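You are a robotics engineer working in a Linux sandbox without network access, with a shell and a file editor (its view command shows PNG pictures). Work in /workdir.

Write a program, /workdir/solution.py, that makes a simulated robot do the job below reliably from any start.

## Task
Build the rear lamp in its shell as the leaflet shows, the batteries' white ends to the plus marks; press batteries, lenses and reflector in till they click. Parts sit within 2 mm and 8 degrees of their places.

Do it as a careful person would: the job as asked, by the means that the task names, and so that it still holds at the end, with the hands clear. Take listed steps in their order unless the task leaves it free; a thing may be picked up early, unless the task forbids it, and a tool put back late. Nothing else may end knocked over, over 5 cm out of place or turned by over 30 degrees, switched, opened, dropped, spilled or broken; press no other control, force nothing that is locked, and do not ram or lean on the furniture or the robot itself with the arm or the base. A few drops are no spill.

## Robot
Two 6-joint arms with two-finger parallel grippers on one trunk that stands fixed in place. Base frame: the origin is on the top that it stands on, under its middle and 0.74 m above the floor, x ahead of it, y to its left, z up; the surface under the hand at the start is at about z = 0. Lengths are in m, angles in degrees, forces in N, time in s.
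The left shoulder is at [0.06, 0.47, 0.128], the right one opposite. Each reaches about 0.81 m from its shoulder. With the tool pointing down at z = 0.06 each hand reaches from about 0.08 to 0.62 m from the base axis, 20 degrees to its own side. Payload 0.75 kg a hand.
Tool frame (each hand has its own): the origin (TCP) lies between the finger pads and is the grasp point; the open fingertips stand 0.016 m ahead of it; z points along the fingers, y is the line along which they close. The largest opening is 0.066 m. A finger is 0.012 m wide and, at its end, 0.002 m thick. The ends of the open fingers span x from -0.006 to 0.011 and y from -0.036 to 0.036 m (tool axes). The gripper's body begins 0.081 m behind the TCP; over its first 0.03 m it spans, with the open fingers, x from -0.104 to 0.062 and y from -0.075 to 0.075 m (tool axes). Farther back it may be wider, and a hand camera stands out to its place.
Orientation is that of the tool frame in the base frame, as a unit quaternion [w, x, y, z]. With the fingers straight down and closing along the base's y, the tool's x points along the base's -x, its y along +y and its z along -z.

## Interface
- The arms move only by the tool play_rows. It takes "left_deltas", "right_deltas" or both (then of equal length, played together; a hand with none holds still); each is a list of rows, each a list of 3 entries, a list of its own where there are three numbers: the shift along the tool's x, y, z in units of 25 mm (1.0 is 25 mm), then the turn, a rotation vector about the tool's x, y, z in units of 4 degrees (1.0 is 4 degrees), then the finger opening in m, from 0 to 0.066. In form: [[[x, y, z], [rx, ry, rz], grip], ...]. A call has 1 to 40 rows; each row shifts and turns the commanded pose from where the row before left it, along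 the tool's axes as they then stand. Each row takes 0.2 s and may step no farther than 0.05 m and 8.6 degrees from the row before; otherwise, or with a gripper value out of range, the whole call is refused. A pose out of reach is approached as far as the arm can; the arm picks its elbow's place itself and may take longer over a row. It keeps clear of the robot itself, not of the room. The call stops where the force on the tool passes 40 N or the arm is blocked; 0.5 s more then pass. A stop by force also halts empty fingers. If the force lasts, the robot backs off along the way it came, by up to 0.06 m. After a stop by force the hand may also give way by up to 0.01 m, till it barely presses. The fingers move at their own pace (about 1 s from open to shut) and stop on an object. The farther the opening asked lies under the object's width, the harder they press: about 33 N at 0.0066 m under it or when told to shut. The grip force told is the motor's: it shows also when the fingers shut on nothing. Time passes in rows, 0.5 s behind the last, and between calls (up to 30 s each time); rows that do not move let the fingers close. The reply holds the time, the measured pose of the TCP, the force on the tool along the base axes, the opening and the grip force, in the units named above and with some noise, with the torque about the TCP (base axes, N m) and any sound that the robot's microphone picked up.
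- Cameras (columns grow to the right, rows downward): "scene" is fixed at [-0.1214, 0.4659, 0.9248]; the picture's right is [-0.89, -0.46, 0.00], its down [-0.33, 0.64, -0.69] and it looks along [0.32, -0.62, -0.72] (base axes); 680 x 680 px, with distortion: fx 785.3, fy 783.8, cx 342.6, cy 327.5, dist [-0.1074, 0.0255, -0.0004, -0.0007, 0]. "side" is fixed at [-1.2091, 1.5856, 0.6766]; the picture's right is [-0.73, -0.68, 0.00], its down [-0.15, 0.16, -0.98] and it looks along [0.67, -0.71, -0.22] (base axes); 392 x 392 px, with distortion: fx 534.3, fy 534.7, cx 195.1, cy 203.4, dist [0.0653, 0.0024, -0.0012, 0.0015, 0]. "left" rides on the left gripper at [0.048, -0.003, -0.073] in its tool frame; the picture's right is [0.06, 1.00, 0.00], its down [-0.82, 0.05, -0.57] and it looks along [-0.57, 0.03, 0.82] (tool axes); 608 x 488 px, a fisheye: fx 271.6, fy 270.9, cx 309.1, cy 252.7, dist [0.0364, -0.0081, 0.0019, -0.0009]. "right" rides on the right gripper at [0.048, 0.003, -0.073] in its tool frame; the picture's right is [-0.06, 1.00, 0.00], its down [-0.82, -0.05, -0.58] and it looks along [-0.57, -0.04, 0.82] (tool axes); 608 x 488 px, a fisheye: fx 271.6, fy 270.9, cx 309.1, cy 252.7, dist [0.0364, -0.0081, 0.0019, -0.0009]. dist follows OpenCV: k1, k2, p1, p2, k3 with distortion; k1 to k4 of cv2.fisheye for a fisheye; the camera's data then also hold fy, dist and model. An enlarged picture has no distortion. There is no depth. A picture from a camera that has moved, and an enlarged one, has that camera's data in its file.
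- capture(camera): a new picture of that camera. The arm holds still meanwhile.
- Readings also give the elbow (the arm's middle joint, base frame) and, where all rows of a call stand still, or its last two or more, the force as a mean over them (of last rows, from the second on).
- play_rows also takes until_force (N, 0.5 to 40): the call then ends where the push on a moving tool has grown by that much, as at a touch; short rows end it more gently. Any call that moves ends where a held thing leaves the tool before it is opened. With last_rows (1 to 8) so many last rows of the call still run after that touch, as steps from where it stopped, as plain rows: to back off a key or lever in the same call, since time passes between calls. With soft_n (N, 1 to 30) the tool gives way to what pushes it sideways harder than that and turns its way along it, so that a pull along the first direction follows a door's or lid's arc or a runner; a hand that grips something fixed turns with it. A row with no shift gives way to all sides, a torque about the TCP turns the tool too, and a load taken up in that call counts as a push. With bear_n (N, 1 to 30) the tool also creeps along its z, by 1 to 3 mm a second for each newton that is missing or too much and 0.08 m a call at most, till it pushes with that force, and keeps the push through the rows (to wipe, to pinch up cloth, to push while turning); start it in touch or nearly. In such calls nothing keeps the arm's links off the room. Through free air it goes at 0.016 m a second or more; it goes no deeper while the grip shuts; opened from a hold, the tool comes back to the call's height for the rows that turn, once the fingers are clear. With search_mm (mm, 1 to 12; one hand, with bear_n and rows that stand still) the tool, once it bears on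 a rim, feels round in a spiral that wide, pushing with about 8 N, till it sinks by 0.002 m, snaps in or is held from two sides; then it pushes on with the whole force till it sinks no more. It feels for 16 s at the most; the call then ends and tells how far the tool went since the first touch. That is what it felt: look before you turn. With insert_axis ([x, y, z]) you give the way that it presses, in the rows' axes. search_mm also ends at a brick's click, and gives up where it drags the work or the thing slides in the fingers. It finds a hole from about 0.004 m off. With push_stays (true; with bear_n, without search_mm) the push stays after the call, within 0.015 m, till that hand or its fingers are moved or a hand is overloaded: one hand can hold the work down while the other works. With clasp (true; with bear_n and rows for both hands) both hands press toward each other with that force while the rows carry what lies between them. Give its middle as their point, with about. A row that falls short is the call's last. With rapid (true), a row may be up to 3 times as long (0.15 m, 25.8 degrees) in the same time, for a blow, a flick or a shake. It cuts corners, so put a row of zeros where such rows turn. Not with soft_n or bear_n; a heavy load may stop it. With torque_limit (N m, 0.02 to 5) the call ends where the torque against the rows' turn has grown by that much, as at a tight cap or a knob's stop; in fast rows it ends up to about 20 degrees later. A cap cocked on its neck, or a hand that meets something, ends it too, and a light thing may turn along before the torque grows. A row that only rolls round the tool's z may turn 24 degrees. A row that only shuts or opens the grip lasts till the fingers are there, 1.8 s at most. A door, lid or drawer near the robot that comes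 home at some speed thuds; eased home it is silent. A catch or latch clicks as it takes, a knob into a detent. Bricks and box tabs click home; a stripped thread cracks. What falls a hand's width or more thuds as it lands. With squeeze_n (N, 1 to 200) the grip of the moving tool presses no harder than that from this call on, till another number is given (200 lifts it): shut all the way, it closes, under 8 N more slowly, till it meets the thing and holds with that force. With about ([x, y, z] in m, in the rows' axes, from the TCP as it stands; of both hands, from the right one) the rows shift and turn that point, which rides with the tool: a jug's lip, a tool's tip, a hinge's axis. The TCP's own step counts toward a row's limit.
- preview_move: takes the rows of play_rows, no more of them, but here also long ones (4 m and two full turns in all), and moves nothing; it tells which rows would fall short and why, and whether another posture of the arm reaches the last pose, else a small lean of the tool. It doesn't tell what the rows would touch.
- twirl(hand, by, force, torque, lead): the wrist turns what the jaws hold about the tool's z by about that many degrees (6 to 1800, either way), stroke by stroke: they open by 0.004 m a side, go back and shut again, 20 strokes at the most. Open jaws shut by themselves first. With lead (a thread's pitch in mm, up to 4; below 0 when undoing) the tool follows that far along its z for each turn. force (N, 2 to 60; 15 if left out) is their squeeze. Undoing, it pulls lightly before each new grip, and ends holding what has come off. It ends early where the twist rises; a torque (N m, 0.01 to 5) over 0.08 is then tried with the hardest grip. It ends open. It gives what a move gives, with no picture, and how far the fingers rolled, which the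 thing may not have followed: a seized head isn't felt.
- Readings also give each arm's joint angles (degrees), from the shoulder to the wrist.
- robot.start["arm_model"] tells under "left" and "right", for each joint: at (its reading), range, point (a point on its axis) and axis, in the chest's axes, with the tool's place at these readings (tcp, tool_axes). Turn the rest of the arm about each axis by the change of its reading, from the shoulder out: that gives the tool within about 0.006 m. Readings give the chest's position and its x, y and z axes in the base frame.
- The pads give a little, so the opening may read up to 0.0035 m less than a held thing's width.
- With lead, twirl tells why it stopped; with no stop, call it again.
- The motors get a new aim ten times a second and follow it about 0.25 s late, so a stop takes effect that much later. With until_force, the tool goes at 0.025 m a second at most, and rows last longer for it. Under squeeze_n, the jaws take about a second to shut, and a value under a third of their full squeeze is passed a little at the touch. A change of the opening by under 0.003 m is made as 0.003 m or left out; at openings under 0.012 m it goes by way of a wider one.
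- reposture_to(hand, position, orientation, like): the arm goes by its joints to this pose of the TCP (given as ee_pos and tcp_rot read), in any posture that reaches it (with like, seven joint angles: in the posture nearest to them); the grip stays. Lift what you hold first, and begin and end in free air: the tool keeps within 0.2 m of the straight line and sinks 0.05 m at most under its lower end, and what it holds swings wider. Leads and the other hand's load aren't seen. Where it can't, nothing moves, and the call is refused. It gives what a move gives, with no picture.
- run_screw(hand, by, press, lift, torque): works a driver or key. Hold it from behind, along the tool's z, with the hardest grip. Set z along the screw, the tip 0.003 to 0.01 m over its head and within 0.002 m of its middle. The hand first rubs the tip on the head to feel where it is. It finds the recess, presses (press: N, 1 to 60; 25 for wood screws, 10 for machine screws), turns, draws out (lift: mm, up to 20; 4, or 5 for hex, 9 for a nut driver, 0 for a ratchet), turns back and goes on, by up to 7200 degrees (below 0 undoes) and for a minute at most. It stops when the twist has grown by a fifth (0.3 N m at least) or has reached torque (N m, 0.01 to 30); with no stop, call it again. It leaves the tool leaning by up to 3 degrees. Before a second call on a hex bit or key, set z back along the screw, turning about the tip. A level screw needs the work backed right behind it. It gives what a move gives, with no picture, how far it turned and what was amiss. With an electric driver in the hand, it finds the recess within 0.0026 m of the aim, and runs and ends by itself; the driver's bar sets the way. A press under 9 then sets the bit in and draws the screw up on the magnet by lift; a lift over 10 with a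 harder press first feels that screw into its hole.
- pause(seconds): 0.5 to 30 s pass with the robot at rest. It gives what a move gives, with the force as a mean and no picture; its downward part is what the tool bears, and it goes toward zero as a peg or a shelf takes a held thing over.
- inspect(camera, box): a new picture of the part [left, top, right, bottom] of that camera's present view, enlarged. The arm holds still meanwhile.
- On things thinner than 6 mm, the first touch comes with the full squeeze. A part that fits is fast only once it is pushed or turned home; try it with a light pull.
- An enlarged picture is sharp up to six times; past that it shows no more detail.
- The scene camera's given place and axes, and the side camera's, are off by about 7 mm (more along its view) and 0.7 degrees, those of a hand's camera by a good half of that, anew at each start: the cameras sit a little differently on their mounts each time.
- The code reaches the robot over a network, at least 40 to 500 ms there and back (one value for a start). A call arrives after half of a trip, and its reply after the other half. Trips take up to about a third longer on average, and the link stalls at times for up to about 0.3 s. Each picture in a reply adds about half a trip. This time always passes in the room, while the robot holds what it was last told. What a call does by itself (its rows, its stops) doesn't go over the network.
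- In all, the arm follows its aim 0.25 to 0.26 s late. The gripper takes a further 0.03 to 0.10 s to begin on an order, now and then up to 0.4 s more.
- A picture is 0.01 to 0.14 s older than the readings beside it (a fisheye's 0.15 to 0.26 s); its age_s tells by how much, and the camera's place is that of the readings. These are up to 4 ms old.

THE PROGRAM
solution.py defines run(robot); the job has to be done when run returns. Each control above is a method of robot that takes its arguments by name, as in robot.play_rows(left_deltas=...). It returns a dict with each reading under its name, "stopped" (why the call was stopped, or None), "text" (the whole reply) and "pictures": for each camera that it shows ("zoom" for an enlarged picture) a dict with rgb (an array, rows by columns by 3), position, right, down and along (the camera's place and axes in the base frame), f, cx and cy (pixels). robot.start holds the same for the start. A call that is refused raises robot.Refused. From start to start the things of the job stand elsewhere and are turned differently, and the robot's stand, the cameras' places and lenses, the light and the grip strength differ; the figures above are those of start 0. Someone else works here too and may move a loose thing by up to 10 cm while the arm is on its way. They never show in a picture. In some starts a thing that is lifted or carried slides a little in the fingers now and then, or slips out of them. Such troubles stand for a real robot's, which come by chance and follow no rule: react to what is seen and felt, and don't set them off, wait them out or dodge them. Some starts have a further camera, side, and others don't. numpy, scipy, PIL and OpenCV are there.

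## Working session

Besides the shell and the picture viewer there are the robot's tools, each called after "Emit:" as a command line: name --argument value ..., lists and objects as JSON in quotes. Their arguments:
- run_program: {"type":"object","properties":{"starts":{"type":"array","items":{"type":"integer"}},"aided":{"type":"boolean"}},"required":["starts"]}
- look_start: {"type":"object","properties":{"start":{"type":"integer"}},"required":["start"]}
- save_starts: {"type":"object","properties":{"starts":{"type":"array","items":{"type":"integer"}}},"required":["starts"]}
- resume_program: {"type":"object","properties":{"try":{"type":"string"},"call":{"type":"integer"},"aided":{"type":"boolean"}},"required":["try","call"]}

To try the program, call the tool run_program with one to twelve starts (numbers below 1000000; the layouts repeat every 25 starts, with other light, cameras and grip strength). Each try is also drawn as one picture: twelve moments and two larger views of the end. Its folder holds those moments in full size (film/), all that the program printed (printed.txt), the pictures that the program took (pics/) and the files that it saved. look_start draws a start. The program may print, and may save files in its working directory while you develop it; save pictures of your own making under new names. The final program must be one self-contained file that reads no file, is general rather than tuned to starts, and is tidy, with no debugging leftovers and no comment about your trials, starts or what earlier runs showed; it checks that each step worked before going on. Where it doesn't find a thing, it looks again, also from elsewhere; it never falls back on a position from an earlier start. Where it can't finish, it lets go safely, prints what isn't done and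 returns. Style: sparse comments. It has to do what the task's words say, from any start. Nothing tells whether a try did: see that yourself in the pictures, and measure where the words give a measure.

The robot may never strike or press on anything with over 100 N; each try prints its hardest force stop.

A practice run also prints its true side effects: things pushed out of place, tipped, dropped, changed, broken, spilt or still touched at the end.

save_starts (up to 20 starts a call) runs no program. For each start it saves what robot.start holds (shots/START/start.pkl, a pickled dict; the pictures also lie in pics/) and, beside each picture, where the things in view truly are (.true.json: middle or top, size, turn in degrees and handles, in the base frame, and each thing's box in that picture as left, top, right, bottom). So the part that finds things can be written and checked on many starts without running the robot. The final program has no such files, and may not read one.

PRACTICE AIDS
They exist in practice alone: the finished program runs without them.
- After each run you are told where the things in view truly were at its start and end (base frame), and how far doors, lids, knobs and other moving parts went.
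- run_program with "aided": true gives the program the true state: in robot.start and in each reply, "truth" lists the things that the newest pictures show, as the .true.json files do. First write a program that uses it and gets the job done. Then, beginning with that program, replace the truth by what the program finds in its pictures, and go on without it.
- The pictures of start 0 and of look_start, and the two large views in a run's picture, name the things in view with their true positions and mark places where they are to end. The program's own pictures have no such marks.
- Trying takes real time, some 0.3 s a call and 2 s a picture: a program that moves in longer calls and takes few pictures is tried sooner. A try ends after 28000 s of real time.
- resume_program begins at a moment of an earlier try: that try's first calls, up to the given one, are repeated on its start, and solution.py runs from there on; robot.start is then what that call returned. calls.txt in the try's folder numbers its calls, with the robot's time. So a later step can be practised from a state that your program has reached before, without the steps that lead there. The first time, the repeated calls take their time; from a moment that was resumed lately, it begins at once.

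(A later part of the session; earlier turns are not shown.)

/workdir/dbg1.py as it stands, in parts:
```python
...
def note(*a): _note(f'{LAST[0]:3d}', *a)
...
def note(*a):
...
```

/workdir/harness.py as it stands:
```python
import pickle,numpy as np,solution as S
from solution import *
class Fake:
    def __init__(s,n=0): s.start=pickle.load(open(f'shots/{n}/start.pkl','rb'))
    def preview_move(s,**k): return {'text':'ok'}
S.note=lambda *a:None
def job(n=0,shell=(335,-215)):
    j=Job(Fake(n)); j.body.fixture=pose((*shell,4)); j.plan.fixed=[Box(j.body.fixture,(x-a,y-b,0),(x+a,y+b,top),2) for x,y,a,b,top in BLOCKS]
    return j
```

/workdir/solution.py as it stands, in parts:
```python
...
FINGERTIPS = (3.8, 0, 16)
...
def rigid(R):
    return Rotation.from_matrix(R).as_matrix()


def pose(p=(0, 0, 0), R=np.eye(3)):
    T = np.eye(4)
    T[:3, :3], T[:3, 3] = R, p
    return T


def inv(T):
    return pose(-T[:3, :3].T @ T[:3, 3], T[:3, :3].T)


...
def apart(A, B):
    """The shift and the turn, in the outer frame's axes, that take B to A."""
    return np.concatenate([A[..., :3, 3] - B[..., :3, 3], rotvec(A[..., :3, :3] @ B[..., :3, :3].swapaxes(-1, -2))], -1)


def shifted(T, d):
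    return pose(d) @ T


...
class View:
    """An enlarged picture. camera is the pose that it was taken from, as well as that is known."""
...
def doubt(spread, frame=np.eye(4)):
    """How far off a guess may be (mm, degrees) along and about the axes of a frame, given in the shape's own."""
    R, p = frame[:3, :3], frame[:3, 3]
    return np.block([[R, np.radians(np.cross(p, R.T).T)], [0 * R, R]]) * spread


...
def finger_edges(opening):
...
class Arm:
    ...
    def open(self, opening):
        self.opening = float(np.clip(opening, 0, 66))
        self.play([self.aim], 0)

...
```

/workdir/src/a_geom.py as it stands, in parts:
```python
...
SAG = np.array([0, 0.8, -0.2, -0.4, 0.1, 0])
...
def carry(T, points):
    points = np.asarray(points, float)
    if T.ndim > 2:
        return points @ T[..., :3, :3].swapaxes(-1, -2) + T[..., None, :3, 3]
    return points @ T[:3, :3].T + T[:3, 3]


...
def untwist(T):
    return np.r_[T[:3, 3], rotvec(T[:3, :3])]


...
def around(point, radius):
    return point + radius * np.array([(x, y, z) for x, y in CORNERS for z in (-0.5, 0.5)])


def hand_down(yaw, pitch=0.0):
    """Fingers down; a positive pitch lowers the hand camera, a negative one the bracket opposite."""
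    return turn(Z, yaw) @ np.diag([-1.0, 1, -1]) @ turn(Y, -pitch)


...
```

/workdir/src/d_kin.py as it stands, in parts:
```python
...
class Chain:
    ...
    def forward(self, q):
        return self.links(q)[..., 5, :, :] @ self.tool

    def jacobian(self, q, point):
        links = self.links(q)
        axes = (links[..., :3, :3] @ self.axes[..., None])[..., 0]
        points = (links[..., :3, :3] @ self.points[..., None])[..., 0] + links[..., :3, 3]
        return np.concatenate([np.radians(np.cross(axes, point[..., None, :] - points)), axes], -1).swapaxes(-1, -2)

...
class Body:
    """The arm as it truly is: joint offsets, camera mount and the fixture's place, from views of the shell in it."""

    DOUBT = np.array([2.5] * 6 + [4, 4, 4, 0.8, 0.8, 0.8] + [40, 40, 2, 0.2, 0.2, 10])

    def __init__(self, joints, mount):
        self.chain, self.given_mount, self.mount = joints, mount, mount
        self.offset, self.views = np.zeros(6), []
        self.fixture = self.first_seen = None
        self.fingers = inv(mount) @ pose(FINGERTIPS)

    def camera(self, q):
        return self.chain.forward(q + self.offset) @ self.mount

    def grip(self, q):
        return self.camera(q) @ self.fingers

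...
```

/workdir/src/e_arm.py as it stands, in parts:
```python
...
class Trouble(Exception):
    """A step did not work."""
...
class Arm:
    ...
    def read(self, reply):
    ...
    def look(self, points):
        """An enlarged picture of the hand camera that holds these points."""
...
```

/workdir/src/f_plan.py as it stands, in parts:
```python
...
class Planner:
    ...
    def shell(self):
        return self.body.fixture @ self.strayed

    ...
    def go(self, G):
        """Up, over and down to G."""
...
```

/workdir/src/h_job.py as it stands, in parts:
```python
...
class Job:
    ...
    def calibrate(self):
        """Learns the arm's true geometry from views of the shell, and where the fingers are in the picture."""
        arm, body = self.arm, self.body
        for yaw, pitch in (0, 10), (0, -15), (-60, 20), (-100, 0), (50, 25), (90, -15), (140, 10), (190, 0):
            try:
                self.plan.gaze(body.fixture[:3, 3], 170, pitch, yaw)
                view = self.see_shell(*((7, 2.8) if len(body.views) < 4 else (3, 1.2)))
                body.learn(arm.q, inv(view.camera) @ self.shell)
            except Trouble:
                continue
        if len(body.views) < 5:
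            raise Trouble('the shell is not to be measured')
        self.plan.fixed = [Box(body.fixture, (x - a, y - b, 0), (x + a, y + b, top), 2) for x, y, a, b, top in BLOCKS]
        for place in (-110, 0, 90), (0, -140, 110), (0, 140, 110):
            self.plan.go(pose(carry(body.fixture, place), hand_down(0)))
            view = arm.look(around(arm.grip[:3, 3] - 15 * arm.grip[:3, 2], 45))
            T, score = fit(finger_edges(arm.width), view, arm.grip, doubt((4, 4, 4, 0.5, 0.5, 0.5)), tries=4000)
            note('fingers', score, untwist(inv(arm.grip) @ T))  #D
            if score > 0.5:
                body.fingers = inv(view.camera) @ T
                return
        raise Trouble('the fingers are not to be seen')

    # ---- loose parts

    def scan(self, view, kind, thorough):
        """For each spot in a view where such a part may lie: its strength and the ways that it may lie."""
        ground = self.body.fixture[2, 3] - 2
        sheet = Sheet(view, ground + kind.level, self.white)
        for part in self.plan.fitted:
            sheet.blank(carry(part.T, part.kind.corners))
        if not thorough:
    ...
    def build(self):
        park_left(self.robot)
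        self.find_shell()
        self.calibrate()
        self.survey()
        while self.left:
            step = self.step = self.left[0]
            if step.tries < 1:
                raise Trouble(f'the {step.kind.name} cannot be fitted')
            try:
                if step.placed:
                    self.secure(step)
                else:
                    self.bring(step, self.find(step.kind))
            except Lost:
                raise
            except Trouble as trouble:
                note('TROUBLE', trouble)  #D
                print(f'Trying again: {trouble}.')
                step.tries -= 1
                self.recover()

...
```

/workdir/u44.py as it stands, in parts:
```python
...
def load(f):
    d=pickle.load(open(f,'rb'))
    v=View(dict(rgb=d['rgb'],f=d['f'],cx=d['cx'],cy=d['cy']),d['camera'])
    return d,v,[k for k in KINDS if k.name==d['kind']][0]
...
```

View /workdir/v/a.png

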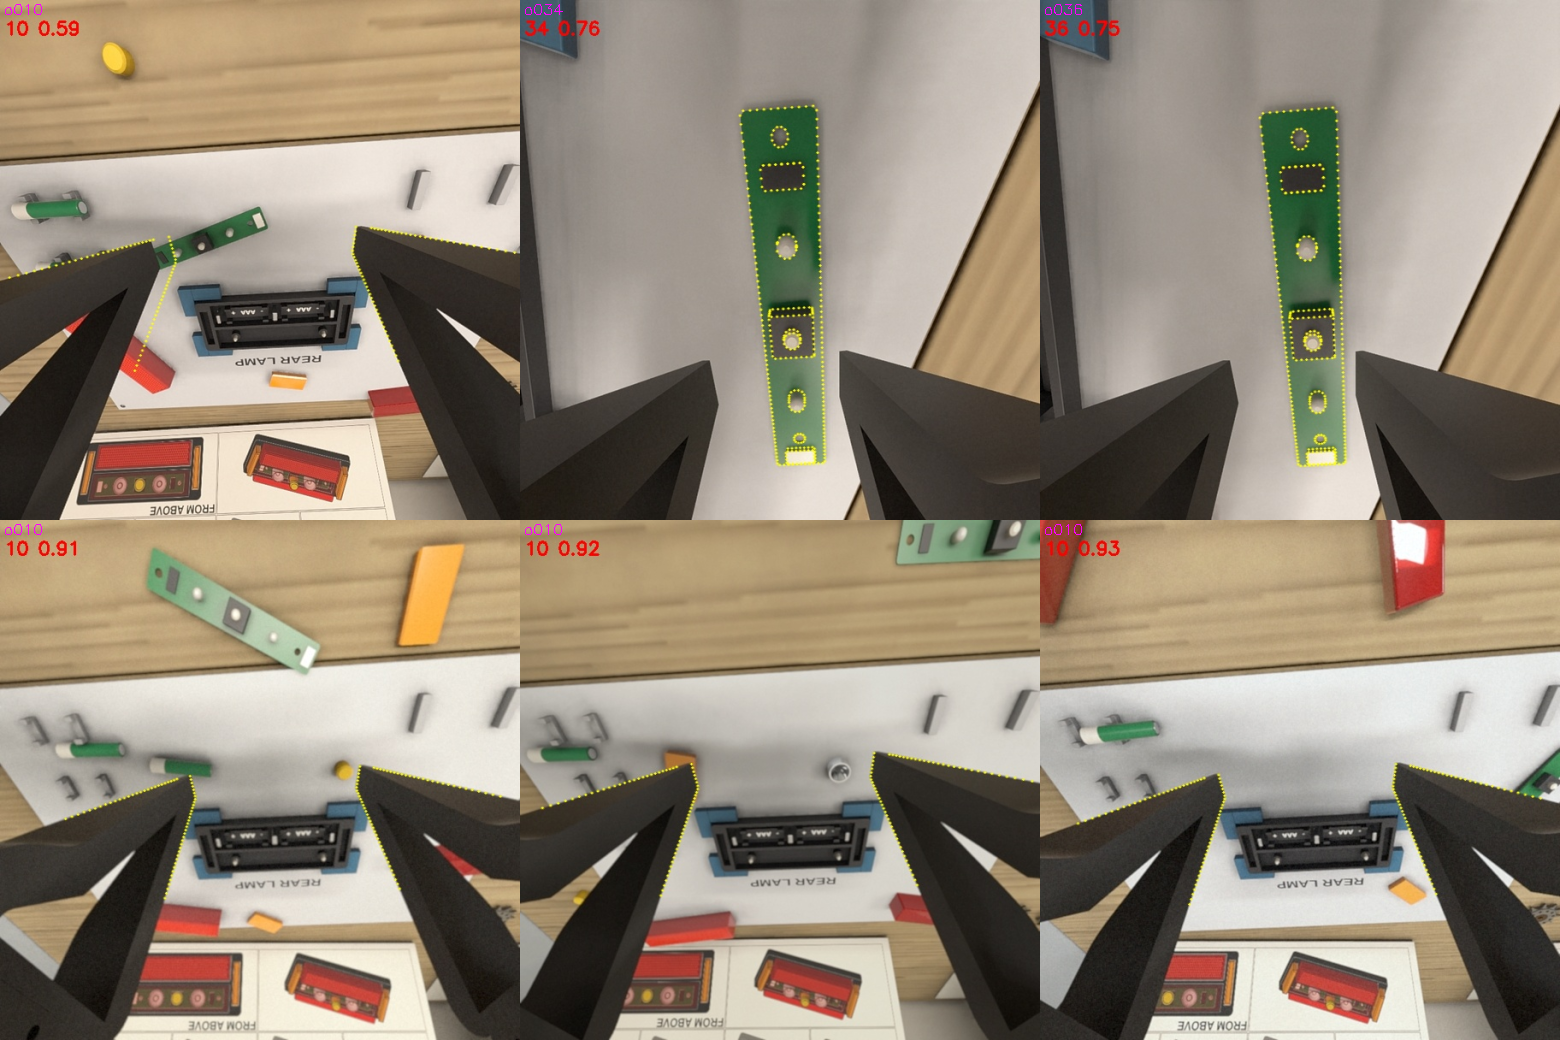

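```bash
cd /workdir && cat > u47.py <<'E'
import glob,json,re,cv2,sys,time,numpy as np,solution as S
from solution import *
fit=S._fit
R=[]
seen=set()
for d in sorted(glob.glob('runs/0[2-4]*'))[::-1]:
    n=d.split('start')[1]
    if n in seen: continue
    try: L=[l for l in open(d+'/log.txt') if 'fingers 0' in l]
    except: continue
    if not L: continue
    seen.add(n)
    k=int(L[0].split()[0]); z=sorted(glob.glob(d+'/pics/*_zoom.png'))[k-1]
    j=json.load(open(z[:-3]+'json')); j['rgb']=cv2.imread(z)[...,::-1].copy()
    v=View(j,np.eye(4))
    m=pose((48,3,-73),rigid(np.array([[-0.06,1,0],[-0.82,-0.05,-0.58],[-0.57,-0.04,0.82]]).T))
    G=inv(m)@pose(FINGERTIPS); out=[]; t=time.time()
    for dz in (0,-10,10,-20,20):
        T,s=fit(finger_edges(66),v,shifted(G,dz*Z),doubt((4,4,4,0.5,0.5,0.5)),tries=4000)
        out.append((s,T))
    s,T=max(out,key=lambda o:o[0])
    print(n,L[0].split()[2],[round(o[0],2) for o in out],apart(T,G).round(1),round(time.time()-t,1))
    R.append(apart(T,G))
print(np.mean(R,0),np.std(R,0))
E
python3 u47.py
```

```text
69 0.93 [np.float64(0.93), np.float64(0.93), np.float64(0.93), np.float64(0.72), np.float64(0.5)] [-1.   1.2 -1.9  0.4 -0.  -0.2] 0.1
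68 0.92 [np.float64(0.92), np.float64(0.92), np.float64(0.92), np.float64(0.73), np.float64(0.52)] [ 0.  -2.2 -6.   0.6 -0.1 -0.1] 0.1
65 0.59 [np.float64(0.59), np.float64(0.89), np.float64(0.47), np.float64(0.9), np.float64(0.42)] [ -4.8  -1.  -15.    0.5  -0.2  -0.5] 0.1
63 0.91 [np.float64(0.91), np.float64(0.91), np.float64(0.9), np.float64(0.74), np.float64(0.5)] [ 3.1 -0.4  1.1  0.2  0.  -0.1] 0.1
61 0.93 [np.float64(0.93), np.float64(0.93), np.float64(0.93), np.float64(0.77), np.float64(0.42)] [-3.7 -0.7 -1.4  0.1 -0.3 -0. ] 0.1
59 0.93 [np.float64(0.93), np.float64(0.93), np.float64(0.93), np.float64(0.93), np.float64(0.32)] [-1.4 -4.1 -3.5  0.5  0.1 -0. ] 0.1
58 0.92 [np.float64(0.92), np.float64(0.75), np.float64(0.92), np.float64(0.73), np.float64(0.63)] [-4.5 -2.   0.4  0.3 -0.  -0.1] 0.1
55 0.94 [np.float64(0.94), np.float64(0.94), np.float64(0.94), np.float64(0.94), np.float64(0.46)] [ 2.3 -2.7 -5.5  0.4  0.1  0.2] 0.1
21 0.94 [np.float64(0.94), np.float64(0.94), np.float64(0.64), np.float64(0.94), np.float64(0.48)] [-0.5 -0.2 -5.6  0.2  0.1 -0.2] 0.1
20 0.93 [np.float64(0.94), np.float64(0.8), np.float64(0.94), np.float64(0.77), np.float64(0.93)] [-3.4 -1.6  7.3  0.3  0.2 -0.1] 0.1
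19 0.92 [np.float64(0.92), np.float64(0.92), np.float64(0.92), np.float64(0.7), np.float64(0.45)] [ 1.9 -0.1 -2.3  0.2  0.1  0.2] 0.1
18 0.88 [np.float64(0.88), np.float64(0.72), np.float64(0.87), np.float64(0.54), np.float64(0.87)] [3.8 3.1 6.7 0.  0.1 0.2] 0.1
16 0.92 [np.float64(0.93), np.float64(0.93), np.float64(0.92), np.float64(0.73), np.float64(0.62)] [-0.  -1.1 -2.1  0.2  0.  -0.1] 0.1
43 0.94 [np.float64(0.95), np.float64(0.95), np.float64(0.95), np.float64(0.77), np.float64(0.95)] [-0.  -3.   2.4  0.1  0.1  0.1] 0.1
38 0.94 [np.float64(0.94), np.float64(0.94), np.float64(0.94), np.float64(0.75), np.float64(0.46)] [-3.7 -2.3 -2.1  0.3 -0.1 -0.1] 0.1
37 0.93 [np.float64(0.93), np.float64(0.94), np.float64(0.5), np.float64(0.94), np.float64(0.47)] [-1.3  2.9 -8.9  0.6  0.1  0. ] 0.1
36 0.92 [np.float64(0.92), np.float64(0.92), np.float64(0.92), np.float64(0.43), np.float64(0.62)] [-0.7  3.1  3.5  0.2 -0.1 -0.3] 0.1
35 0.93 [np.float64(0.93), np.float64(0.93), np.float64(0.93), np.float64(0.93), np.float64(0.58)] [-0.6 -0.2 -4.8  0.5  0.  -0.2] 0.1
34 0.93 [np.float64(0.93), np.float64(0.93), np.float64(0.93), np.float64(0.67), np.float64(0.48)] [-1.6 -0.9 -1.8  0.1  0.   0.1] 0.1
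32 0.92 [np.float64(0.92), np.float64(0.75), np.float64(0.92), np.float64(0.6), np.float64(0.92)] [-1.3  2.6  9.1  0.3 -0.1 -0. ] 0.1
31 0.93 [np.float64(0.93), np.float64(0.76), np.float64(0.93), np.float64(0.76), np.float64(0.93)] [-1.3 -4.1  5.   0.2 -0.1  0.2] 0.1
30 0.93 [np.float64(0.93), np.float64(0.93), np.float64(0.93), np.float64(0.44), np.float64(0.48)] [ 1.8  1.9  2.9 -0.1  0.1 -0.1] 0.1
29 0.93 [np.float64(0.93), np.float64(0.93), np.float64(0.93), np.float64(0.58), np.float64(0.49)] [-3.4  1.6  1.   0.1 -0.1  0.5] 0.1
28 0.92 [np.float64(0.92), np.float64(0.92), np.float64(0.65), np.float64(0.92), np.float64(0.5)] [-0.3 -1.  -5.2  0.5  0.   0.2] 0.1
27 0.93 [np.float64(0.93), np.float64(0.92), np.float64(0.93), np.float64(0.77), np.float64(0.93)] [-1.1 -0.3  6.7  0.2  0.1 -0.1] 0.1
25 0.91 [np.float64(0.91), np.float64(0.91), np.float64(0.91), np.float64(0.71), np.float64(0.58)] [-1.9 -1.8 -2.2  0.4  0.  -0.6] 0.1
39 0.93 [np.float64(0.93), np.float64(0.93), np.float64(0.93), np.float64(0.42), np.float64(0.57)] [-0.5  2.9  2.1  0.2  0.1 -0.3] 0.1
33 0.91 [np.float64(0.91), np.float64(0.91), np.float64(0.9), np.float64(0.73), np.float64(0.3)] [-0.8 -6.  -3.2  0.7 -0.  -0.3] 0.1
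26 0.93 [np.float64(0.93), np.float64(0.93), np.float64(0.93), np.float64(0.75), np.float64(0.47)] [-3.3 -0.4 -0.5  0.  -0.1  0.3] 0.1
1 0.92 [np.float64(0.92), np.float64(0.92), np.float64(0.62), np.float64(0.73), np.float64(0.45)] [ 2.   0.1 -4.5  0.2 -0.1  0.2] 0.1
7 0.91 [np.float64(0.92), np.float64(0.91), np.float64(0.92), np.float64(0.77), np.float64(0.91)] [-1.4 -0.1  5.7  0.3  0.1  0.2] 0.1
14 0.93 [np.float64(0.93), np.float64(0.93), np.float64(0.59), np.float64(0.93), np.float64(0.46)] [ 0.7  1.  -8.5  0.6  0.2 -0.1] 0.1
10 0.92 [np.float64(0.92), np.float64(0.92), np.float64(0.92), np.float64(0.72), np.float64(0.66)] [-3.4 -1.2 -1.2  0.4  0.   0. ] 0.1
8 0.93 [np.float64(0.93), np.float64(0.93), np.float64(0.93), np.float64(0.66), np.float64(0.43)] [-3.3  2.1 -5.   0.2 -0.1  0.2] 0.1
6 0.91 [np.float64(0.91), np.float64(0.91), np.float64(0.91), np.float64(0.76), np.float64(0.91)] [ 1.  -2.3  6.1  0.2 -0.1 -0.2] 0.1
3 0.93 [np.float64(0.93), np.float64(0.63), np.float64(0.93), np.float64(0.13), np.float64(0.65)] [-1.3  6.5  6.7  0.1 -0.  -0. ] 0.1
13 0.93 [np.float64(0.93), np.float64(0.93), np.float64(0.93), np.float64(0.62), np.float64(0.61)] [-3.3 -1.   1.8  0.4 -0.   0.1] 0.1
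12 0.93 [np.float64(0.92), np.float64(0.76), np.float64(0.92), np.float64(0.76), np.float64(0.63)] [-0.3 -3.1  3.8  0.5 -0.1  0.3] 0.1
0 0.92 [np.float64(0.92), np.float64(0.92), np.float64(0.66), np.float64(0.92), np.float64(0.47)] [ 1.6 -3.  -4.7  0.3  0.1 -0.6] 0.1
5 0.92 [np.float64(0.92), np.float64(0.92), np.float64(0.64), np.float64(0.65), np.float64(0.49)] [-2.3  1.2 -4.   0.3  0.2 -0.1] 0.1
2 0.91 [np.float64(0.91), np.float64(0.91), np.float64(0.91), np.float64(0.75), np.float64(0.41)] [-3.6 -2.4 -0.1  0.8 -0.4  0.3] 0.1
11 0.93 [np.float64(0.94), np.float64(0.72), np.float64(0.94), np.float64(0.72), np.float64(0.93)] [ 2.2 -2.8  2.5  0.4  0.2 -0.1] 0.1
9 0.94 [np.float64(0.94), np.float64(0.94), np.float64(0.94), np.float64(0.7), np.float64(0.46)] [ 1.6 -0.5 -3.   0.4 -0.  -0.3] 0.1
4 0.90 [np.float64(0.9), np.float64(0.72), np.float64(0.9), np.float64(0.76), np.float64(0.9)] [-1.7  2.5  6.7 -0.3  0.  -0.2] 0.1
[-0.91 -0.45 -0.49  0.3  -0.   -0.04] [2.11 2.37 5.06 0.21 0.13 0.23]
```

```bash
cd /workdir && python3 - <<'E'
def sub(f, a, b):
    s = open(f).read(); assert s.count(a) == 1, (f, a, s.count(a)); open(f, 'w').write(s.replace(a, b))
f='src/h_job.py'
s=open(f).read()
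a=s.index("        for place in (-110, 0, 90), (0, -140, 110), (0, 140, 110):"); b=s.index("    # ---- loose parts")
s=s[:a]+'''
    def find_fingers(self):
        """Measures where the fingers are from the camera, whose place is least sure along its view."""
        arm, body, best = self.arm, self.body, 0
        edges, doubts = finger_edges(arm.width), doubt((4, 4, 4, 0.5, 0.5, 0.5))
        for place in (-110, 0, 90), (0, -140, 110), (0, 140, 110):
            self.plan.go(pose(carry(body.fixture, place), hand_down(0)))
            view = arm.look(around(arm.grip[:3, 3] - 15 * arm.grip[:3, 2], 45))
            guesses = [shifted(arm.grip, view.camera[:3, :3] @ d) for d in product((-3, 3), (-3, 3), (-16, -8, 0, 8, 16))]
            T, _ = max((fit(edges, view, guess, doubts, tries=4000) for guess in guesses), key=lambda found: found[1])
            T, score = fit(edges, view, T, doubts / 2)
            note('fingers', score, untwist(inv(arm.grip) @ T))  #D
            if score > best:
                body.fingers, best = inv(view.camera) @ T, score
            if best > 0.85:
                break
        if best < 0.6:
            raise Trouble('the fingers are not to be seen')

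'''+s[b:]
s=s.replace('''"""Learns the arm's true geometry from views of the shell, and where the fingers are in the picture."""''','''"""Learns the arm's true geometry from views of the shell."""''')
s=s.replace('''        self.calibrate()
''','''        self.calibrate()
        self.find_fingers()
''')
open(f,'w').write(s)
sub('src/d_kin.py','[4, 4, 4, 0.8, 0.8, 0.8]','[3, 3, 7, 0.8, 0.8, 0.8]')
E
grep -n "def calibrate" -A36 src/h_job.py; awk '$1>=83 && $1<=113' runs/042_start69/log.txt | grep -v preview | cut -c1-150
```

```text
76:    def calibrate(self):
77-        """Learns the arm's true geometry from views of the shell."""
78-        arm, body = self.arm, self.body
79-        for yaw, pitch in (0, 10), (0, -15), (-60, 20), (-100, 0), (50, 25), (90, -15), (140, 10), (190, 0):
80-            try:
81-                self.plan.gaze(body.fixture[:3, 3], 170, pitch, yaw)
82-                view = self.see_shell(*((7, 2.8) if len(body.views) < 4 else (3, 1.2)))
83-                body.learn(arm.q, inv(view.camera) @ self.shell)
84-            except Trouble:
85-                continue
86-        if len(body.views) < 5:
87-            raise Trouble('the shell is not to be measured')
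88-        self.plan.fixed = [Box(body.fixture, (x - a, y - b, 0), (x + a, y + b, top), 2) for x, y, a, b, top in BLOCKS]
89-
90-    def find_fingers(self):
91-        """Measures where the fingers are from the camera, whose place is least sure along its view."""
92-        arm, body, best = self.arm, self.body, 0
93-        edges, doubts = finger_edges(arm.width), doubt((4, 4, 4, 0.5, 0.5, 0.5))
94-        for place in (-110, 0, 90), (0, -140, 110), (0, 140, 110):
95-            self.plan.go(pose(carry(body.fixture, place), hand_down(0)))
96-            view = arm.look(around(arm.grip[:3, 3] - 15 * arm.grip[:3, 2], 45))
97-            guesses = [shifted(arm.grip, view.camera[:3, :3] @ d) for d in product((-3, 3), (-3, 3), (-16, -8, 0, 8, 16))]
98-            T, _ = max((fit(edges, view, guess, doubts, tries=4000) for guess in guesses), key=lambda found: found[1])
99-            T, score = fit(edges, view, T, doubts / 2)
100-            note('fingers', score, untwist(inv(arm.grip) @ T))  #D
101-            if score > best:
102-                body.fingers, best = inv(view.camera) @ T, score
103-            if best > 0.85:
104-                break
105-        if best < 0.6:
106-            raise Trouble('the fingers are not to be seen')
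107-
108-    # ---- loose parts
109-
110-    def scan(self, view, kind, thorough):
111-        """For each spot in a view where such a part may lie: its strength and the ways that it may lie."""
112-        ground = self.body.fixture[2, 3] - 2
 83   ways [(0.15, [0.0, -0.0, 1.0])]
 83 lamp lens [ 112.57 -162.57   11.22] cost 0.24 tilt 1.70
 84   over 0.60 [ 0.99 -0.49 -0.57 -0.57 -0.56 -0.15]
 84   at [-0.08 -0.51 -0.25  0.29  0.22 -0.25] [0.7 1.1 3.8]
 84   width 23.10 33.70 [ 0.13 -0.81 -0.06  0.19  0.11 -0.22]
 85   held 0.60 [ 0.4   0.03 -0.12  0.06  0.42  0.  ]
 85   held 0.60 [ 0.4   0.03 -0.12  0.06  0.43  0.  ]
 85   held 0.60 [ 0.4   0.03 -0.12  0.05  0.43  0.01]
 86   shell 0.79 [ 0.42  0.41  0.01  0.01  0.02 -0.08]
 87   held 0.60 [ 0.05 -0.25 -0.34  0.34  0.53 -0.3 ]
 87   held 0.60 [ 0.05 -0.24 -0.3   0.35  0.52 -0.31]
 87   held 0.60 [ 0.05 -0.24 -0.3   0.35  0.52 -0.31]
 87     low 30.63 [-1.28  0.51  0.    0.27  0.07] [-4.4 -4.7 -0.5]
 87     low 28.64 [ 0.66  1.61  0.15 -0.18  0.2 ] [ 0.  -0.4  3.1]
 87     low 26.63 [ 0.4   1.04  0.18 -0.23  0.18] [0.3 1.2 2.5]
 87     low 25.13 [ 0.99  0.53  0.16 -0.2   0.04] [0.  0.1 2.2]
 88   shell 0.77 [-0.02  0.25 -0.17  0.    0.02 -0.05]
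 89   held 0.63 [-0.09  0.11  0.17  0.15 -0.32  0.26]
 89   held 0.63 [-0.09  0.11  0.17  0.15 -0.33  0.26]
 89   held 0.63 [-0.09  0.11  0.17  0.15 -0.32  0.26]
 89     low 25.14 [ 1.29  0.7   0.49 -0.34 -0.26] [0.  0.1 2.2]
 89     low 22.36 [ 0.82  0.64 -0.04  0.25 -0.11] [-4.1 -4.8 -1.1]
 89     low 20.75 [ 0.47  1.17  0.09  0.12 -0.06] [2.5 1.8 2.6]
 89     low 17.93 [-0.89 -0.05  0.07  0.06 -0.04] [2.  2.3 2.1]
 89     low 14.75 [-0.48 -1.92 -0.54 -0.09  0.08] [-3.1 -3.   1.9]
 89     low 14.16 [ 0.19 -0.58 -0.03 -0.16  0.19] [ 0.  -0.2  2.7]
 89     low 11.84 [ 0.67 -0.12 -0.05 -0.15  0.19] [-1.3  0.1  3.6]
 89     low 8.72 [-0.27  0.57  0.22  0.11 -0.11] [-1.3 -1.5  1.4]
 89     low 8.72 [-0.27  0.57  0.22  0.11 -0.11] [-1.3 -1.5  1.4]
 89     low 7.55 [-0.27  0.02  0.02  0.15  0.07] [0.6 0.2 2.6]
 89     low 6.53 [ 0.84  0.94  0.23 -0.21  0.05] [1.2 1.4 9.5]
 89     low 6.75 [ 0.86  0.99  0.05 -0.05  0.13] [-5.9 -5.4 -0.5]
 89     low 6.54 [ 0.88  0.9   0.07 -0.06  0.18] [ 0.6 -0.6  9.7]
 89     low 6.84 [ 0.76  0.72  0.2  -0.31  0.04] [ 6.2  5.5 -2.5]
 89     low 5.95 [ 0.66  0.61  0.19 -0.41  0.03] [1.2 1.5 3.3]
 89     low 3.34 [ 0.26  0.03 -0.21 -0.07 -0.3 ] [-3.4 -2.7  0.5]
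 89     low 2.02 [ 0.65  0.57  0.1   0.07 -0.1 ] [0.  0.8 2.8]
 89     low 0.92 [ 0.74  0.38  0.06  0.03 -0.03] [1.2 1.3 9.4]
 90   held 0.66 [ 0.57 -0.11 -0.49  0.1   0.06 -0.14]
 90   held 0.66 [ 0.57 -0.12 -0.5   0.1   0.06 -0.14]
 90   held 0.66 [ 0.57 -0.11 -0.5   0.1   0.06 -0.14]
 90   engaged [0.23 0.05 0.04] [ 0.84 -0.18  1.4 ]
 90     low 0.92 [0. 0. 0. 0. 0.] [1.2 1.3 9.4]
 90     low 0.82 [ 0.05  0.13  0.05 -0.07  0.13] [-0.4  0.  13.1]
 90     low 0.73 [ 0.07  0.14  0.16 -0.18  0.13] [-0.7 -1.5 16.3]
 90     low 0.71 [ 0.11  0.13  0.15 -0.25  0.16] [-2.6 -1.9 19.4]
 90     low 0.71 [ 0.13  0.19 -0.06 -0.01  0.17] [-11.6 -11.8  19.5]
 90     low 0.71 [ 0.13  0.19 -0.06 -0.01  0.17] [-9.  -9.  24.3]
 90     low 0.52 [ 0.13  0.18 -0.07 -0.    0.17] [-10.2 -10.5  29.4]
 91   shell 0.65 [ 0.42  0.58  0.04 -0.07  0.1   0.01]
 91   fitted 0.71 [-0.14  0.2   1.73 -0.04  0.48 -0.07] lamp lens
 91   fitted 0.71 [-0.25  0.21  1.81 -0.05  0.67 -0.07] lamp lens
 91     low 13.11 [-0.57  0.32 -0.15  0.05 -0.01] [0.4 0.7 3.3]
 91     low 11.51 [-0.57  0.41 -0.19  0.12 -0.02] [0.4 0.6 2.9]
 91     low 9.73 [ 0.51  0.06 -0.17  0.12  0.  ] [0.7 1.2 3.4]
 91     low 5.33 [-0.02 -0.28  0.02  0.03  0.06] [2.6 1.9 1.5]
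 91     low 4.00 [ 0.13 -0.44  0.21 -0.18  0.04] [-0.6 -0.2  3.5]
 91     low 1.89 [-0.17 -0.51 -0.09  0.2   0.02] [-3.7 -4.3  0. ]
 91     low 0.30 [ 0.04 -0.14 -0.13  0.19 -0.04] [0.9 0.5 2.2]
 91     low -0.42 [ 0.22 -0.21 -0.02 -0.12 -0.09] [ 1.1  1.4 10.8]
 91     low -0.61 [ 0.26 -0.17  0.19 -0.21 -0.1 ] [-0.7 -0.9 16.7]
 91     low -0.51 [ 0.29 -0.04  0.21 -0.2  -0.11] [-4.7 -4.9 11.6]
 91     low -0.60 [ 0.34  0.03  0.12 -0.1  -0.1 ] [-10.2 -11.3  15.6]
 91     low -0.70 [ 0.33  0.11  0.1  -0.1  -0.09] [-7.4 -7.4 21.4]
 91     low -0.70 [ 0.33  0.1   0.11 -0.09 -0.03] [-7.5 -8.9 26.5]
 91     low -0.88 [ 0.33  0.11  0.12 -0.08 -0.05] [-9.7 -9.8 30.7]
 92   shell 0.66 [ 0.2   0.46 -0.09 -0.06  0.1  -0.02]
 92   fitted 0.72 [-0.14  0.21  1.78 -0.03  0.52 -0.08] lamp lens
 92   fitted 0.72 [-0.25  0.22  1.86 -0.03  0.72 -0.08] lamp lens
 92     low 13.56 [ 0.99 -0.12  0.04 -0.17 -0.28] [1.2 1.3 3.7]
 92     low 11.49 [0.82 0.68 0.16 0.08 0.15] [-0.9 -0.5  3.2]
 92     low 9.47 [0.63 0.42 0.07 0.08 0.3 ] [2.  1.1 3.4]
 92     low 7.65 [ 0.98  0.26  0.04 -0.01 -0.27] [1.1 0.5 3.3]
 92     low 5.67 [-0.02  0.22  0.07 -0.02 -0.08] [0.7 0.2 2.4]
 92     low 3.87 [-0.    0.23  0.04 -0.04 -0.05] [ 0.5 -0.3  3.1]
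 92     low 1.65 [-0.01 -0.18  0.02 -0.02  0.03] [0.9 1.  3.4]
 92     low -0.14 [-0.41 -0.29  0.01  0.    0.03] [0.7 1.4 3.7]
 92     low -0.34 [-0.41 -0.2   0.05 -0.04  0.04] [-1.7 -1.1  9. ]
 92     low -0.54 [-0.38 -0.19  0.07 -0.08  0.05] [-3.4 -2.8 16.7]
 92     low -0.64 [-0.29 -0.19  0.07 -0.08  0.05] [-5.6 -2.8 21.2]
 92     low -0.73 [-0.29 -0.1   0.07 -0.08  0.05] [-10.9  -9.6  21.1]
 92     low -0.76 [-0.28 -0.09  0.06 -0.07  0.05] [-11.2  -9.   26.4]
 92     low -0.87 [-0.26 -0.08  0.08 -0.09  0.05] [-11.4  -9.5  29.9]
 93   shell 0.65 [ 0.44  0.61  0.11 -0.06  0.11 -0.05]
 93   fitted 0.72 [-0.16  0.2   1.75  0.03  0.58 -0.08] lamp lens
 93   fitted 0.71 [-0.28  0.2   1.83  0.06  0.8  -0.07] lamp lens
 93 TROUBLE lamp lens did not seat
 93 lamp lens [ 345.16 -208.58   19.89] cost 0.09 tilt 0.60
 93   restage 0.08 0.00 [[333.0, -354.0, 4.0], [405.0, -349.0, 4.0], [377.0, -54.0, 4.0]]
 94   shell 0.59 [ 0.5   0.39  0.01  0.02  0.05 -0.08]
 95   over 0.67 [ 1.11  0.08  0.   -0.01 -0.67  0.15]
 95   at [-0.39  0.74 -0.19  0.06 -0.12 -0.06] [1.2 2.  2.6]
 95   width 23.10 33.10 [ 0.01  0.74  0.01  0.09 -0.16 -0.02]
 96   tight 0.69 [-0.18 -0.04  0.11 -0.05  0.61  0.08]
 97   held 0.59 [-0.6   0.08  0.98 -0.04 -0.06  0.12]
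 97   held 0.59 [-0.6   0.08  1.   -0.04 -0.08  0.12]
 97   held 0.59 [-0.6   0.08  1.   -0.03 -0.07  0.12]
 98   held 0.61 [-0.08 -0.12  0.29 -0.01 -0.39 -0.06]
 98   held 0.61 [-0.08 -0.11  0.3  -0.02 -0.41 -0.06]
 98   held 0.61 [-0.08 -0.12  0.3  -0.01 -0.41 -0.06]
 98     low 12.58 [-0.38  0.68  0.18 -0.68 -0.  ] [0.9 0.  3.1]
 98     low 9.97 [-0.5   0.31  0.41 -0.09 -0.05] [-5.7 -2.4 -0.7]
 98     low 8.74 [ 0.89 -0.19  0.05 -0.14 -0.03] [-4.  -1.5  1.5]
 98     low 6.65 [ 0.56  0.29  0.01 -0.04 -0.03] [-0.6 -0.8  2. ]
 98     low 4.45 [ 0.64  0.78 -0.04  0.08 -0.05] [ 0.3 -0.9  3.3]
 98     low 1.84 [ 0.55  0.55 -0.01  0.04 -0.08] [1.1 1.2 2.8]
 98     low -0.38 [ 0.1   0.25  0.01 -0.03 -0.09] [1.6 1.2 3.6]
 98     low -0.50 [ 0.2   0.24  0.03 -0.1  -0.09] [-0.9  0.   7.2]
 98     low -0.89 [ 0.35  0.26  0.09 -0.18 -0.05] [0.5 1.2 9.6]
 99   shell 0.82 [-0.1  -0.01  0.16  0.02 -0.01  0.06]
 99   fitted 0.65 [-0.05 -0.31  0.07  0.17 -1.06  0.23] circuit board
 99   fitted 0.65 [ 0.01 -0.34  0.04  0.26 -1.81  0.28] circuit board
100   shell 0.83 [-0.14 -0.01  0.03  0.01 -0.02  0.05]
101   fitted 0.82 [-0.22 -0.16  0.37 -0.03 -0.08 -0.  ] mirror cup
101   fitted 0.82 [-0.25 -0.16  0.43 -0.03 -0.06 -0.  ] mirror cup
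102   shell 0.84 [-0.36 -0.14  0.1   0.04 -0.03  0.04]
103   fitted 0.84 [-0.25 -0.15  0.26  0.17  0.11  0.  ] mirror cup
103   fitted 0.83 [-0.21 -0.17  0.2   0.06 -0.01  0.  ] mirror cup
104   shell 0.82 [-0.2  -0.06 -0.09  0.01 -0.01  0.  ]
105   fitted 0.71 [-0.05  0.4   0.79  0.14  0.01  0.  ] button
105   fitted 0.72 [-0.12  0.41  1.01  0.13 -0.09 -0.  ] button
106   ways [(0.22, [-0.0, 0.0, 1.0])]
106 lamp lens [ 334.11 -353.98   15.13] cost 0.05 tilt 0.33
107   over 0.68 [ 0.16  0.05 -0.56  0.3  -0.61  0.06]
107   at [-0.06  0.31 -0.77  0.05 -0.06  0.27] [ 0.7 -0.2  3.8]
107   at [ 0.1   0.14  0.01 -0.01  0.08 -0.17] [1.5 0.4 3.5]
107   width 23.10 33.70 [-0.02  0.16  0.21 -0.03  0.11 -0.43]
108   held 0.63 [ 0.11 -0.04  2.74  0.04 -0.09  0.06]
108   held 0.63 [ 0.11 -0.04  2.78  0.05 -0.1   0.06]
108   held 0.63 [ 0.11 -0.04  2.79  0.05 -0.1   0.06]
109   shell 0.73 [-0.26 -0.08  0.01  0.01 -0.01 -0.06]
110   held 0.54 [-0.02  0.09  0.33  0.02 -0.22  0.06]
110   held 0.54 [-0.02  0.09  0.35  0.03 -0.22  0.05]
110   held 0.54 [-0.02  0.09  0.35  0.03 -0.23  0.05]
110     low 29.40 [-0.17 -0.51 -0.31 -0.05  0.38] [-6.3 -4.4 -1.3]
110     low 25.50 [ 0.21  0.04 -0.02 -0.31 -0.  ] [1.1 1.2 2.9]
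110     low 24.49 [ 0.14 -0.31  0.09  0.04  0.06] [-0.5 -1.1  1.5]
111   shell 0.78 [-0.08 -0.1   0.08  0.02 -0.02 -0.04]
112   held 0.59 [ 0.02  0.03 -0.21 -0.04  0.19  0.02]
112   held 0.59 [ 0.02  0.03 -0.21 -0.04  0.2   0.02]
112   held 0.59 [ 0.02  0.03 -0.22 -0.04  0.21  0.02]
112     low 24.62 [-0.06 -0.26 -0.11  0.08  0.03] [-0.5 -1.1  1.5]
112     low 21.92 [-0.25 -1.03 -0.39  0.39  0.02] [-2.2 -2.4  0.9]
112     low 20.80 [ 0.74  1.15 -0.   -0.28  0.  ] [2.  1.1 2.4]
112     low 18.52 [ 0.25  1.4   0.31 -0.22  0.05] [0.7 0.6 3.9]
112     low 16.01 [ 1.02 -0.86  0.11 -0.17  0.05] [-0.8 -0.8  1.4]
112     low 14.01 [ 0.65 -0.58 -0.03 -0.13  0.08] [ 0.3 -0.8  2.3]
112     low 13.00 [ 0.56  0.33  0.05 -0.24  0.03] [1.1 1.8 3.6]
112     low 7.51 [-1.16 -0.83 -0.12  0.24 -0.27] [-1.9 -3.4  0. ]
112     low 7.51 [-1.16 -0.83 -0.12  0.24 -0.27] [-1.9 -3.4  0. ]
112     low 6.79 [ 0.57 -0.61 -0.03 -0.16 -0.03] [1.2 1.5 3.6]
112     low 4.29 [ 0.44  0.6   0.15 -0.06 -0.15] [ 0.2 -0.1  3.2]
112     low 2.98 [ 0.57  0.49  0.07 -0.08 -0.06] [ 0.3 -0.1  2.8]
112     low 1.18 [ 0.39  0.28  0.07 -0.12 -0.04] [1.1 0.9 2.4]
113   held 0.59 [ 0.64 -0.16 -0.64  0.12  0.39 -0.1 ]
113   held 0.59 [ 0.64 -0.16 -0.66  0.12  0.4  -0.1 ]
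113   held 0.59 [ 0.64 -0.16 -0.66  0.12  0.4  -0.1 ]
113   engaged [0.21 0.15 0.7 ] [ 0.54 -0.28  1.82]
113     low 1.18 [0. 0. 0. 0. 0.] [1.1 0.9 2.4]
113     low 0.57 [ 0.14  0.32  0.09 -0.08  0.01] [1.5 1.2 8.7]
113     low 0.46 [ 0.15  0.44  0.12 -0.11  0.08] [-2.4 -2.4 11.5]
113     low 0.28 [ 0.25  0.52  0.13 -0.1   0.07] [-3.3 -2.5 14.5]
113     low 0.07 [ 0.25  0.64  0.16 -0.12  0.07] [-2.2 -1.9 20.8]
113     low -0.21 [ 0.32  0.72  0.22 -0.1   0.02] [-6.4 -7.1 20. ]
113    REPLY ['heard: snap'] None
113     low -0.91 [ 0.22  0.27  0.   -0.12  0.07] [-6.1 -5.1 23.9]
```

```bash
cd /workdir && cat > u48.py <<'E'
import glob,re,numpy as np,collections
R=collections.defaultdict(list); F=collections.defaultdict(list)
for f in sorted(glob.glob('runs/0[2-4]*/log.txt')):
    if f[5:8]<'024' or f[5:8]=='039': continue
    kind=None; hist=[]; mode='in'
    for l in open(f):
        t=l[4:]
        if ' cost ' in t: kind=t.split('[')[0].strip(); hist=[]; mode='in'
        if t.startswith('  fitted') and t.strip().endswith(('lens','reflector','battery')):
            if hist and max(h[2] for h in hist)>22: F[kind,mode].append((round(max(h[2] for h in hist)),f[5:-8]))
            mode='press'; hist=[]
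        if '   low' in t: hist.append(np.array(re.findall(r'\[([^\]]*)\]',t)[1].split(),float))
        if 'heard: snap' in t and hist:
            R[kind,mode].append(max(h[2] for h in hist[-3:])); hist=[]
for k,v in sorted(R.items()): print(k,len(v),np.percentile(v,[0,25,50,75,90,100]).round(0),'no snap:',F[k])
E
python3 u48.py
```

```text
Traceback (most recent call last):
  File "/workdir/u48.py", line 15, in <module>
    for k,v in sorted(R.items()): print(k,len(v),np.percentile(v,[0,25,50,75,90,100]).round(0),'no snap:',F[k])
               ~~~~~~^^^^^^^^^^^
TypeError: '<' not supported between instances of 'str' and 'NoneType'
```

```bash
cd /workdir && sed -i 's/kind=None/kind=""/' u48.py && python3 u48.py
```

```text
('', 'in') 5 [16. 17. 17. 19. 24. 28.] no snap: []
('battery', 'in') 94 [ 3.  7.  8.  9. 11. 28.] no snap: [(32, '027_start7'), (34, '028_start11'), (33, '028_start5'), (29, '029_start13'), (28, '029_start6'), (32, '029_start8'), (29, '034_start31'), (28, '034_start34'), (33, '035_start36'), (25, '035_start38'), (31, '040_start18'), (29, '040_start19')]
('battery', 'press') 10 [4. 7. 7. 7. 8. 8.] no snap: []
('lamp lens', 'in') 46 [14. 20. 23. 26. 27. 31.] no snap: [(27, '027_start4'), (23, '027_start7'), (30, '028_start11'), (26, '028_start2'), (25, '028_start5'), (23, '029_start12'), (28, '029_start14'), (23, '029_start3'), (29, '031_start14'), (27, '031_start6'), (27, '031_start8'), (32, '032_start1'), (29, '032_start10'), (32, '032_start14'), (24, '032_start7'), (22, '033_start1'), (23, '033_start26'), (27, '033_start33'), (26, '033_start39'), (25, '034_start27'), (30, '034_start28'), (26, '034_start29'), (23, '034_start30'), (31, '034_start32'), (25, '035_start36'), (28, '035_start37'), (28, '035_start38'), (25, '042_start61'), (29, '042_start69')]
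('lamp lens', 'press') 6 [23. 25. 27. 28. 29. 30.] no snap: [(32, '032_start1'), (29, '032_start10'), (29, '034_start32'), (28, '034_start32'), (27, '035_start37'), (22, '042_start61'), (31, '042_start69'), (30, '042_start69')]
('reflector', 'press') 51 [18. 22. 23. 25. 26. 30.] no snap: [(27, '027_start4'), (29, '027_start7'), (28, '027_start9'), (25, '028_start10'), (27, '028_start11'), (25, '029_start0'), (23, '029_start1'), (29, '029_start12'), (24, '029_start14'), (31, '029_start3'), (23, '029_start6'), (24, '029_start8'), (29, '031_start1'), (36, '031_start1'), (25, '031_start1'), (23, '031_start14'), (26, '031_start6'), (32, '032_start1'), (24, '032_start10'), (28, '032_start14'), (26, '032_start7'), (24, '033_start1'), (25, '033_start26'), (30, '033_start33'), (27, '033_start39'), (23, '034_start25'), (30, '034_start27'), (22, '034_start28'), (32, '034_start29'), (29, '034_start30'), (26, '034_start31'), (25, '034_start34'), (24, '035_start35'), (29, '035_start36'), (27, '035_start37'), (29, '035_start38'), (27, '040_start16'), (24, '040_start18'), (28, '040_start19'), (26, '040_start20'), (29, '040_start21'), (23, '042_start55'), (26, '042_start58'), (24, '042_start59'), (23, '042_start61'), (23, '042_start63'), (24, '042_start68'), (22, '042_start69')]
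('side lens', 'press') 98 [ 8. 13. 14. 16. 19. 30.] no snap: [(28, '029_start13'), (23, '031_start1'), (31, '031_start8'), (29, '033_start1'), (30, '033_start1'), (25, '033_start33'), (29, '033_start39'), (33, '034_start25'), (23, '034_start28'), (26, '040_start16'), (29, '042_start58')]
```

```bash
cd /workdir && cat > u49.py <<'E'
import glob,pickle,numpy as np
from harness import *
j=job(); ch=j.arm.chain
for pat in ('runs/042*','runs/040*','runs/039*','runs/035*'):
  A=[];B=[]
  for f in sorted(glob.glob(pat+'/kin.npy')):
    K=np.load(f); K=K[K[:,14]>12]
    if not len(K): continue
    q,aim,F,M=K[:,:6],K[:,6:12],K[:,12:15],K[:,15:18]
    T=ch.forward(q); J=ch.jacobian(q,T[:,:3,3])   # mm/deg, deg/deg
    tau=-(np.einsum('nij,ni->nj',J[:,:3],F)*57.3/1000+np.einsum('nij,ni->nj',J[:,3:],M))
    d=aim-q; ok=abs(d+SAG).max(1)>0.01
    A.append(d[ok]);B.append(tau[ok])
    print(f[5:-8],ok.sum(),[round(np.polyfit(d[ok,k],tau[ok,k],1)[0],3) for k in range(6)])
  A=np.concatenate(A);B=np.concatenate(B)
  for k in range(6):
    p=np.polyfit(A[:,k],B[:,k],1); print('   ',k,p.round(3),'resid',np.std(B[:,k]-np.polyval(p,A[:,k])).round(3),'sd d',A[:,k].std().round(2),'mean',A[:,k].mean().round(2))
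E
python3 u49.py
```

```text
042_start55 13 [np.float64(1.272), np.float64(4.612), np.float64(-2.539), np.float64(0.489), np.float64(0.853), np.float64(0.148)]
042_start58 20 [np.float64(0.834), np.float64(3.276), np.float64(3.735), np.float64(0.139), np.float64(-0.14), np.float64(0.11)]
042_start59 21 [np.float64(0.7), np.float64(2.938), np.float64(2.864), np.float64(0.043), np.float64(0.994), np.float64(-0.034)]
042_start61 20 [np.float64(1.433), np.float64(1.872), np.float64(3.162), np.float64(0.566), np.float64(1.419), np.float64(0.126)]
042_start63 13 [np.float64(0.916), np.float64(2.992), np.float64(1.851), np.float64(0.05), np.float64(2.452), np.float64(-0.316)]
042_start68 18 [np.float64(1.158), np.float64(4.504), np.float64(3.516), np.float64(0.2), np.float64(1.121), np.float64(0.091)]
042_start69 31 [np.float64(0.349), np.float64(3.093), np.float64(4.281), np.float64(0.545), np.float64(1.748), np.float64(0.144)]
    0 [ 1.05 -0.  ] resid 0.24 sd d 0.2 mean 0.01
    1 [3.19 3.49] resid 0.943 sd d 0.4 mean 0.86
    2 [ 3.36 -0.11] resid 0.872 sd d 0.29 mean 0.72
    3 [ 0.28 -0.14] resid 0.138 sd d 0.24 mean 0.45
    4 [ 1.29 -0.54] resid 0.754 sd d 0.4 mean -0.67
    5 [0.1  0.01] resid 0.052 sd d 0.45 mean 0.02
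040_start16 16 [np.float64(1.179), np.float64(3.063), np.float64(0.456), np.float64(0.63), np.float64(0.804), np.float64(0.1)]
040_start18 31 [np.float64(0.84), np.float64(3.159), np.float64(4.171), np.float64(0.367), np.float64(2.156), np.float64(0.002)]
040_start19 22 [np.float64(1.414), np.float64(4.474), np.float64(3.195), np.float64(0.658), np.float64(1.778), np.float64(-0.026)]
040_start20 19 [np.float64(0.92), np.float64(2.611), np.float64(2.929), np.float64(0.518), np.float64(-0.162), np.float64(0.052)]
040_start21 18 [np.float64(0.911), np.float64(2.976), np.float64(3.541), np.float64(0.132), np.float64(1.574), np.float64(0.07)]
    0 [ 1.07 -0.07] resid 0.239 sd d 0.25 mean -0.02
    1 [3.19 3.62] resid 0.871 sd d 0.46 mean 0.73
    2 [3.12 0.06] resid 0.941 sd d 0.26 mean 0.73
    3 [ 0.41 -0.2 ] resid 0.167 sd d 0.24 mean 0.42
    4 [ 1.28 -0.44] resid 0.793 sd d 0.39 mean -0.74
    5 [0.06 0.  ] resid 0.046 sd d 0.41 mean 0.04
039_start20 139 [np.float64(0.905), np.float64(3.374), np.float64(3.559), np.float64(0.385), np.float64(1.43), np.float64(0.155)]
039_start43 77 [np.float64(1.078), np.float64(3.71), np.float64(3.76), np.float64(0.715), np.float64(1.024), np.float64(0.137)]
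    0 [ 1.01 -0.03] resid 0.268 sd d 0.36 mean 0.03
    1 [3.52 3.4 ] resid 1.218 sd d 0.52 mean 1.05
    2 [ 3.71 -0.1 ] resid 1.136 sd d 0.37 mean 0.74
    3 [ 0.62 -0.28] resid 0.185 sd d 0.29 mean 0.55
    4 [ 1.22 -0.74] resid 0.749 sd d 0.56 mean -0.85
    5 [0.15 0.03] resid 0.06 sd d 0.44 mean -0.25
035_start35 14 [np.float64(1.024), np.float64(2.891), np.float64(4.119), np.float64(0.295), np.float64(0.664), np.float64(0.055)]
035_start36 20 [np.float64(1.149), np.float64(3.31), np.float64(1.514), np.float64(0.77), np.float64(1.039), np.float64(0.086)]
035_start37 22 [np.float64(1.543), np.float64(2.838), np.float64(4.466), np.float64(0.891), np.float64(1.659), np.float64(0.216)]
035_start38 18 [np.float64(0.348), np.float64(4.367), np.float64(4.624), np.float64(0.54), np.float64(1.192), np.float64(0.033)]
    0 [1.1  0.02] resid 0.27 sd d 0.31 mean 0.13
    1 [3.31 3.36] resid 0.915 sd d 0.44 mean 0.85
    2 [ 4.28 -0.95] resid 1.067 sd d 0.23 mean 0.77
    3 [ 0.59 -0.22] resid 0.166 sd d 0.3 mean 0.49
    4 [ 1.27 -0.52] resid 0.608 sd d 0.39 mean -0.69
    5 [ 0.08 -0.01] resid 0.048 sd d 0.33 mean -0.03
```

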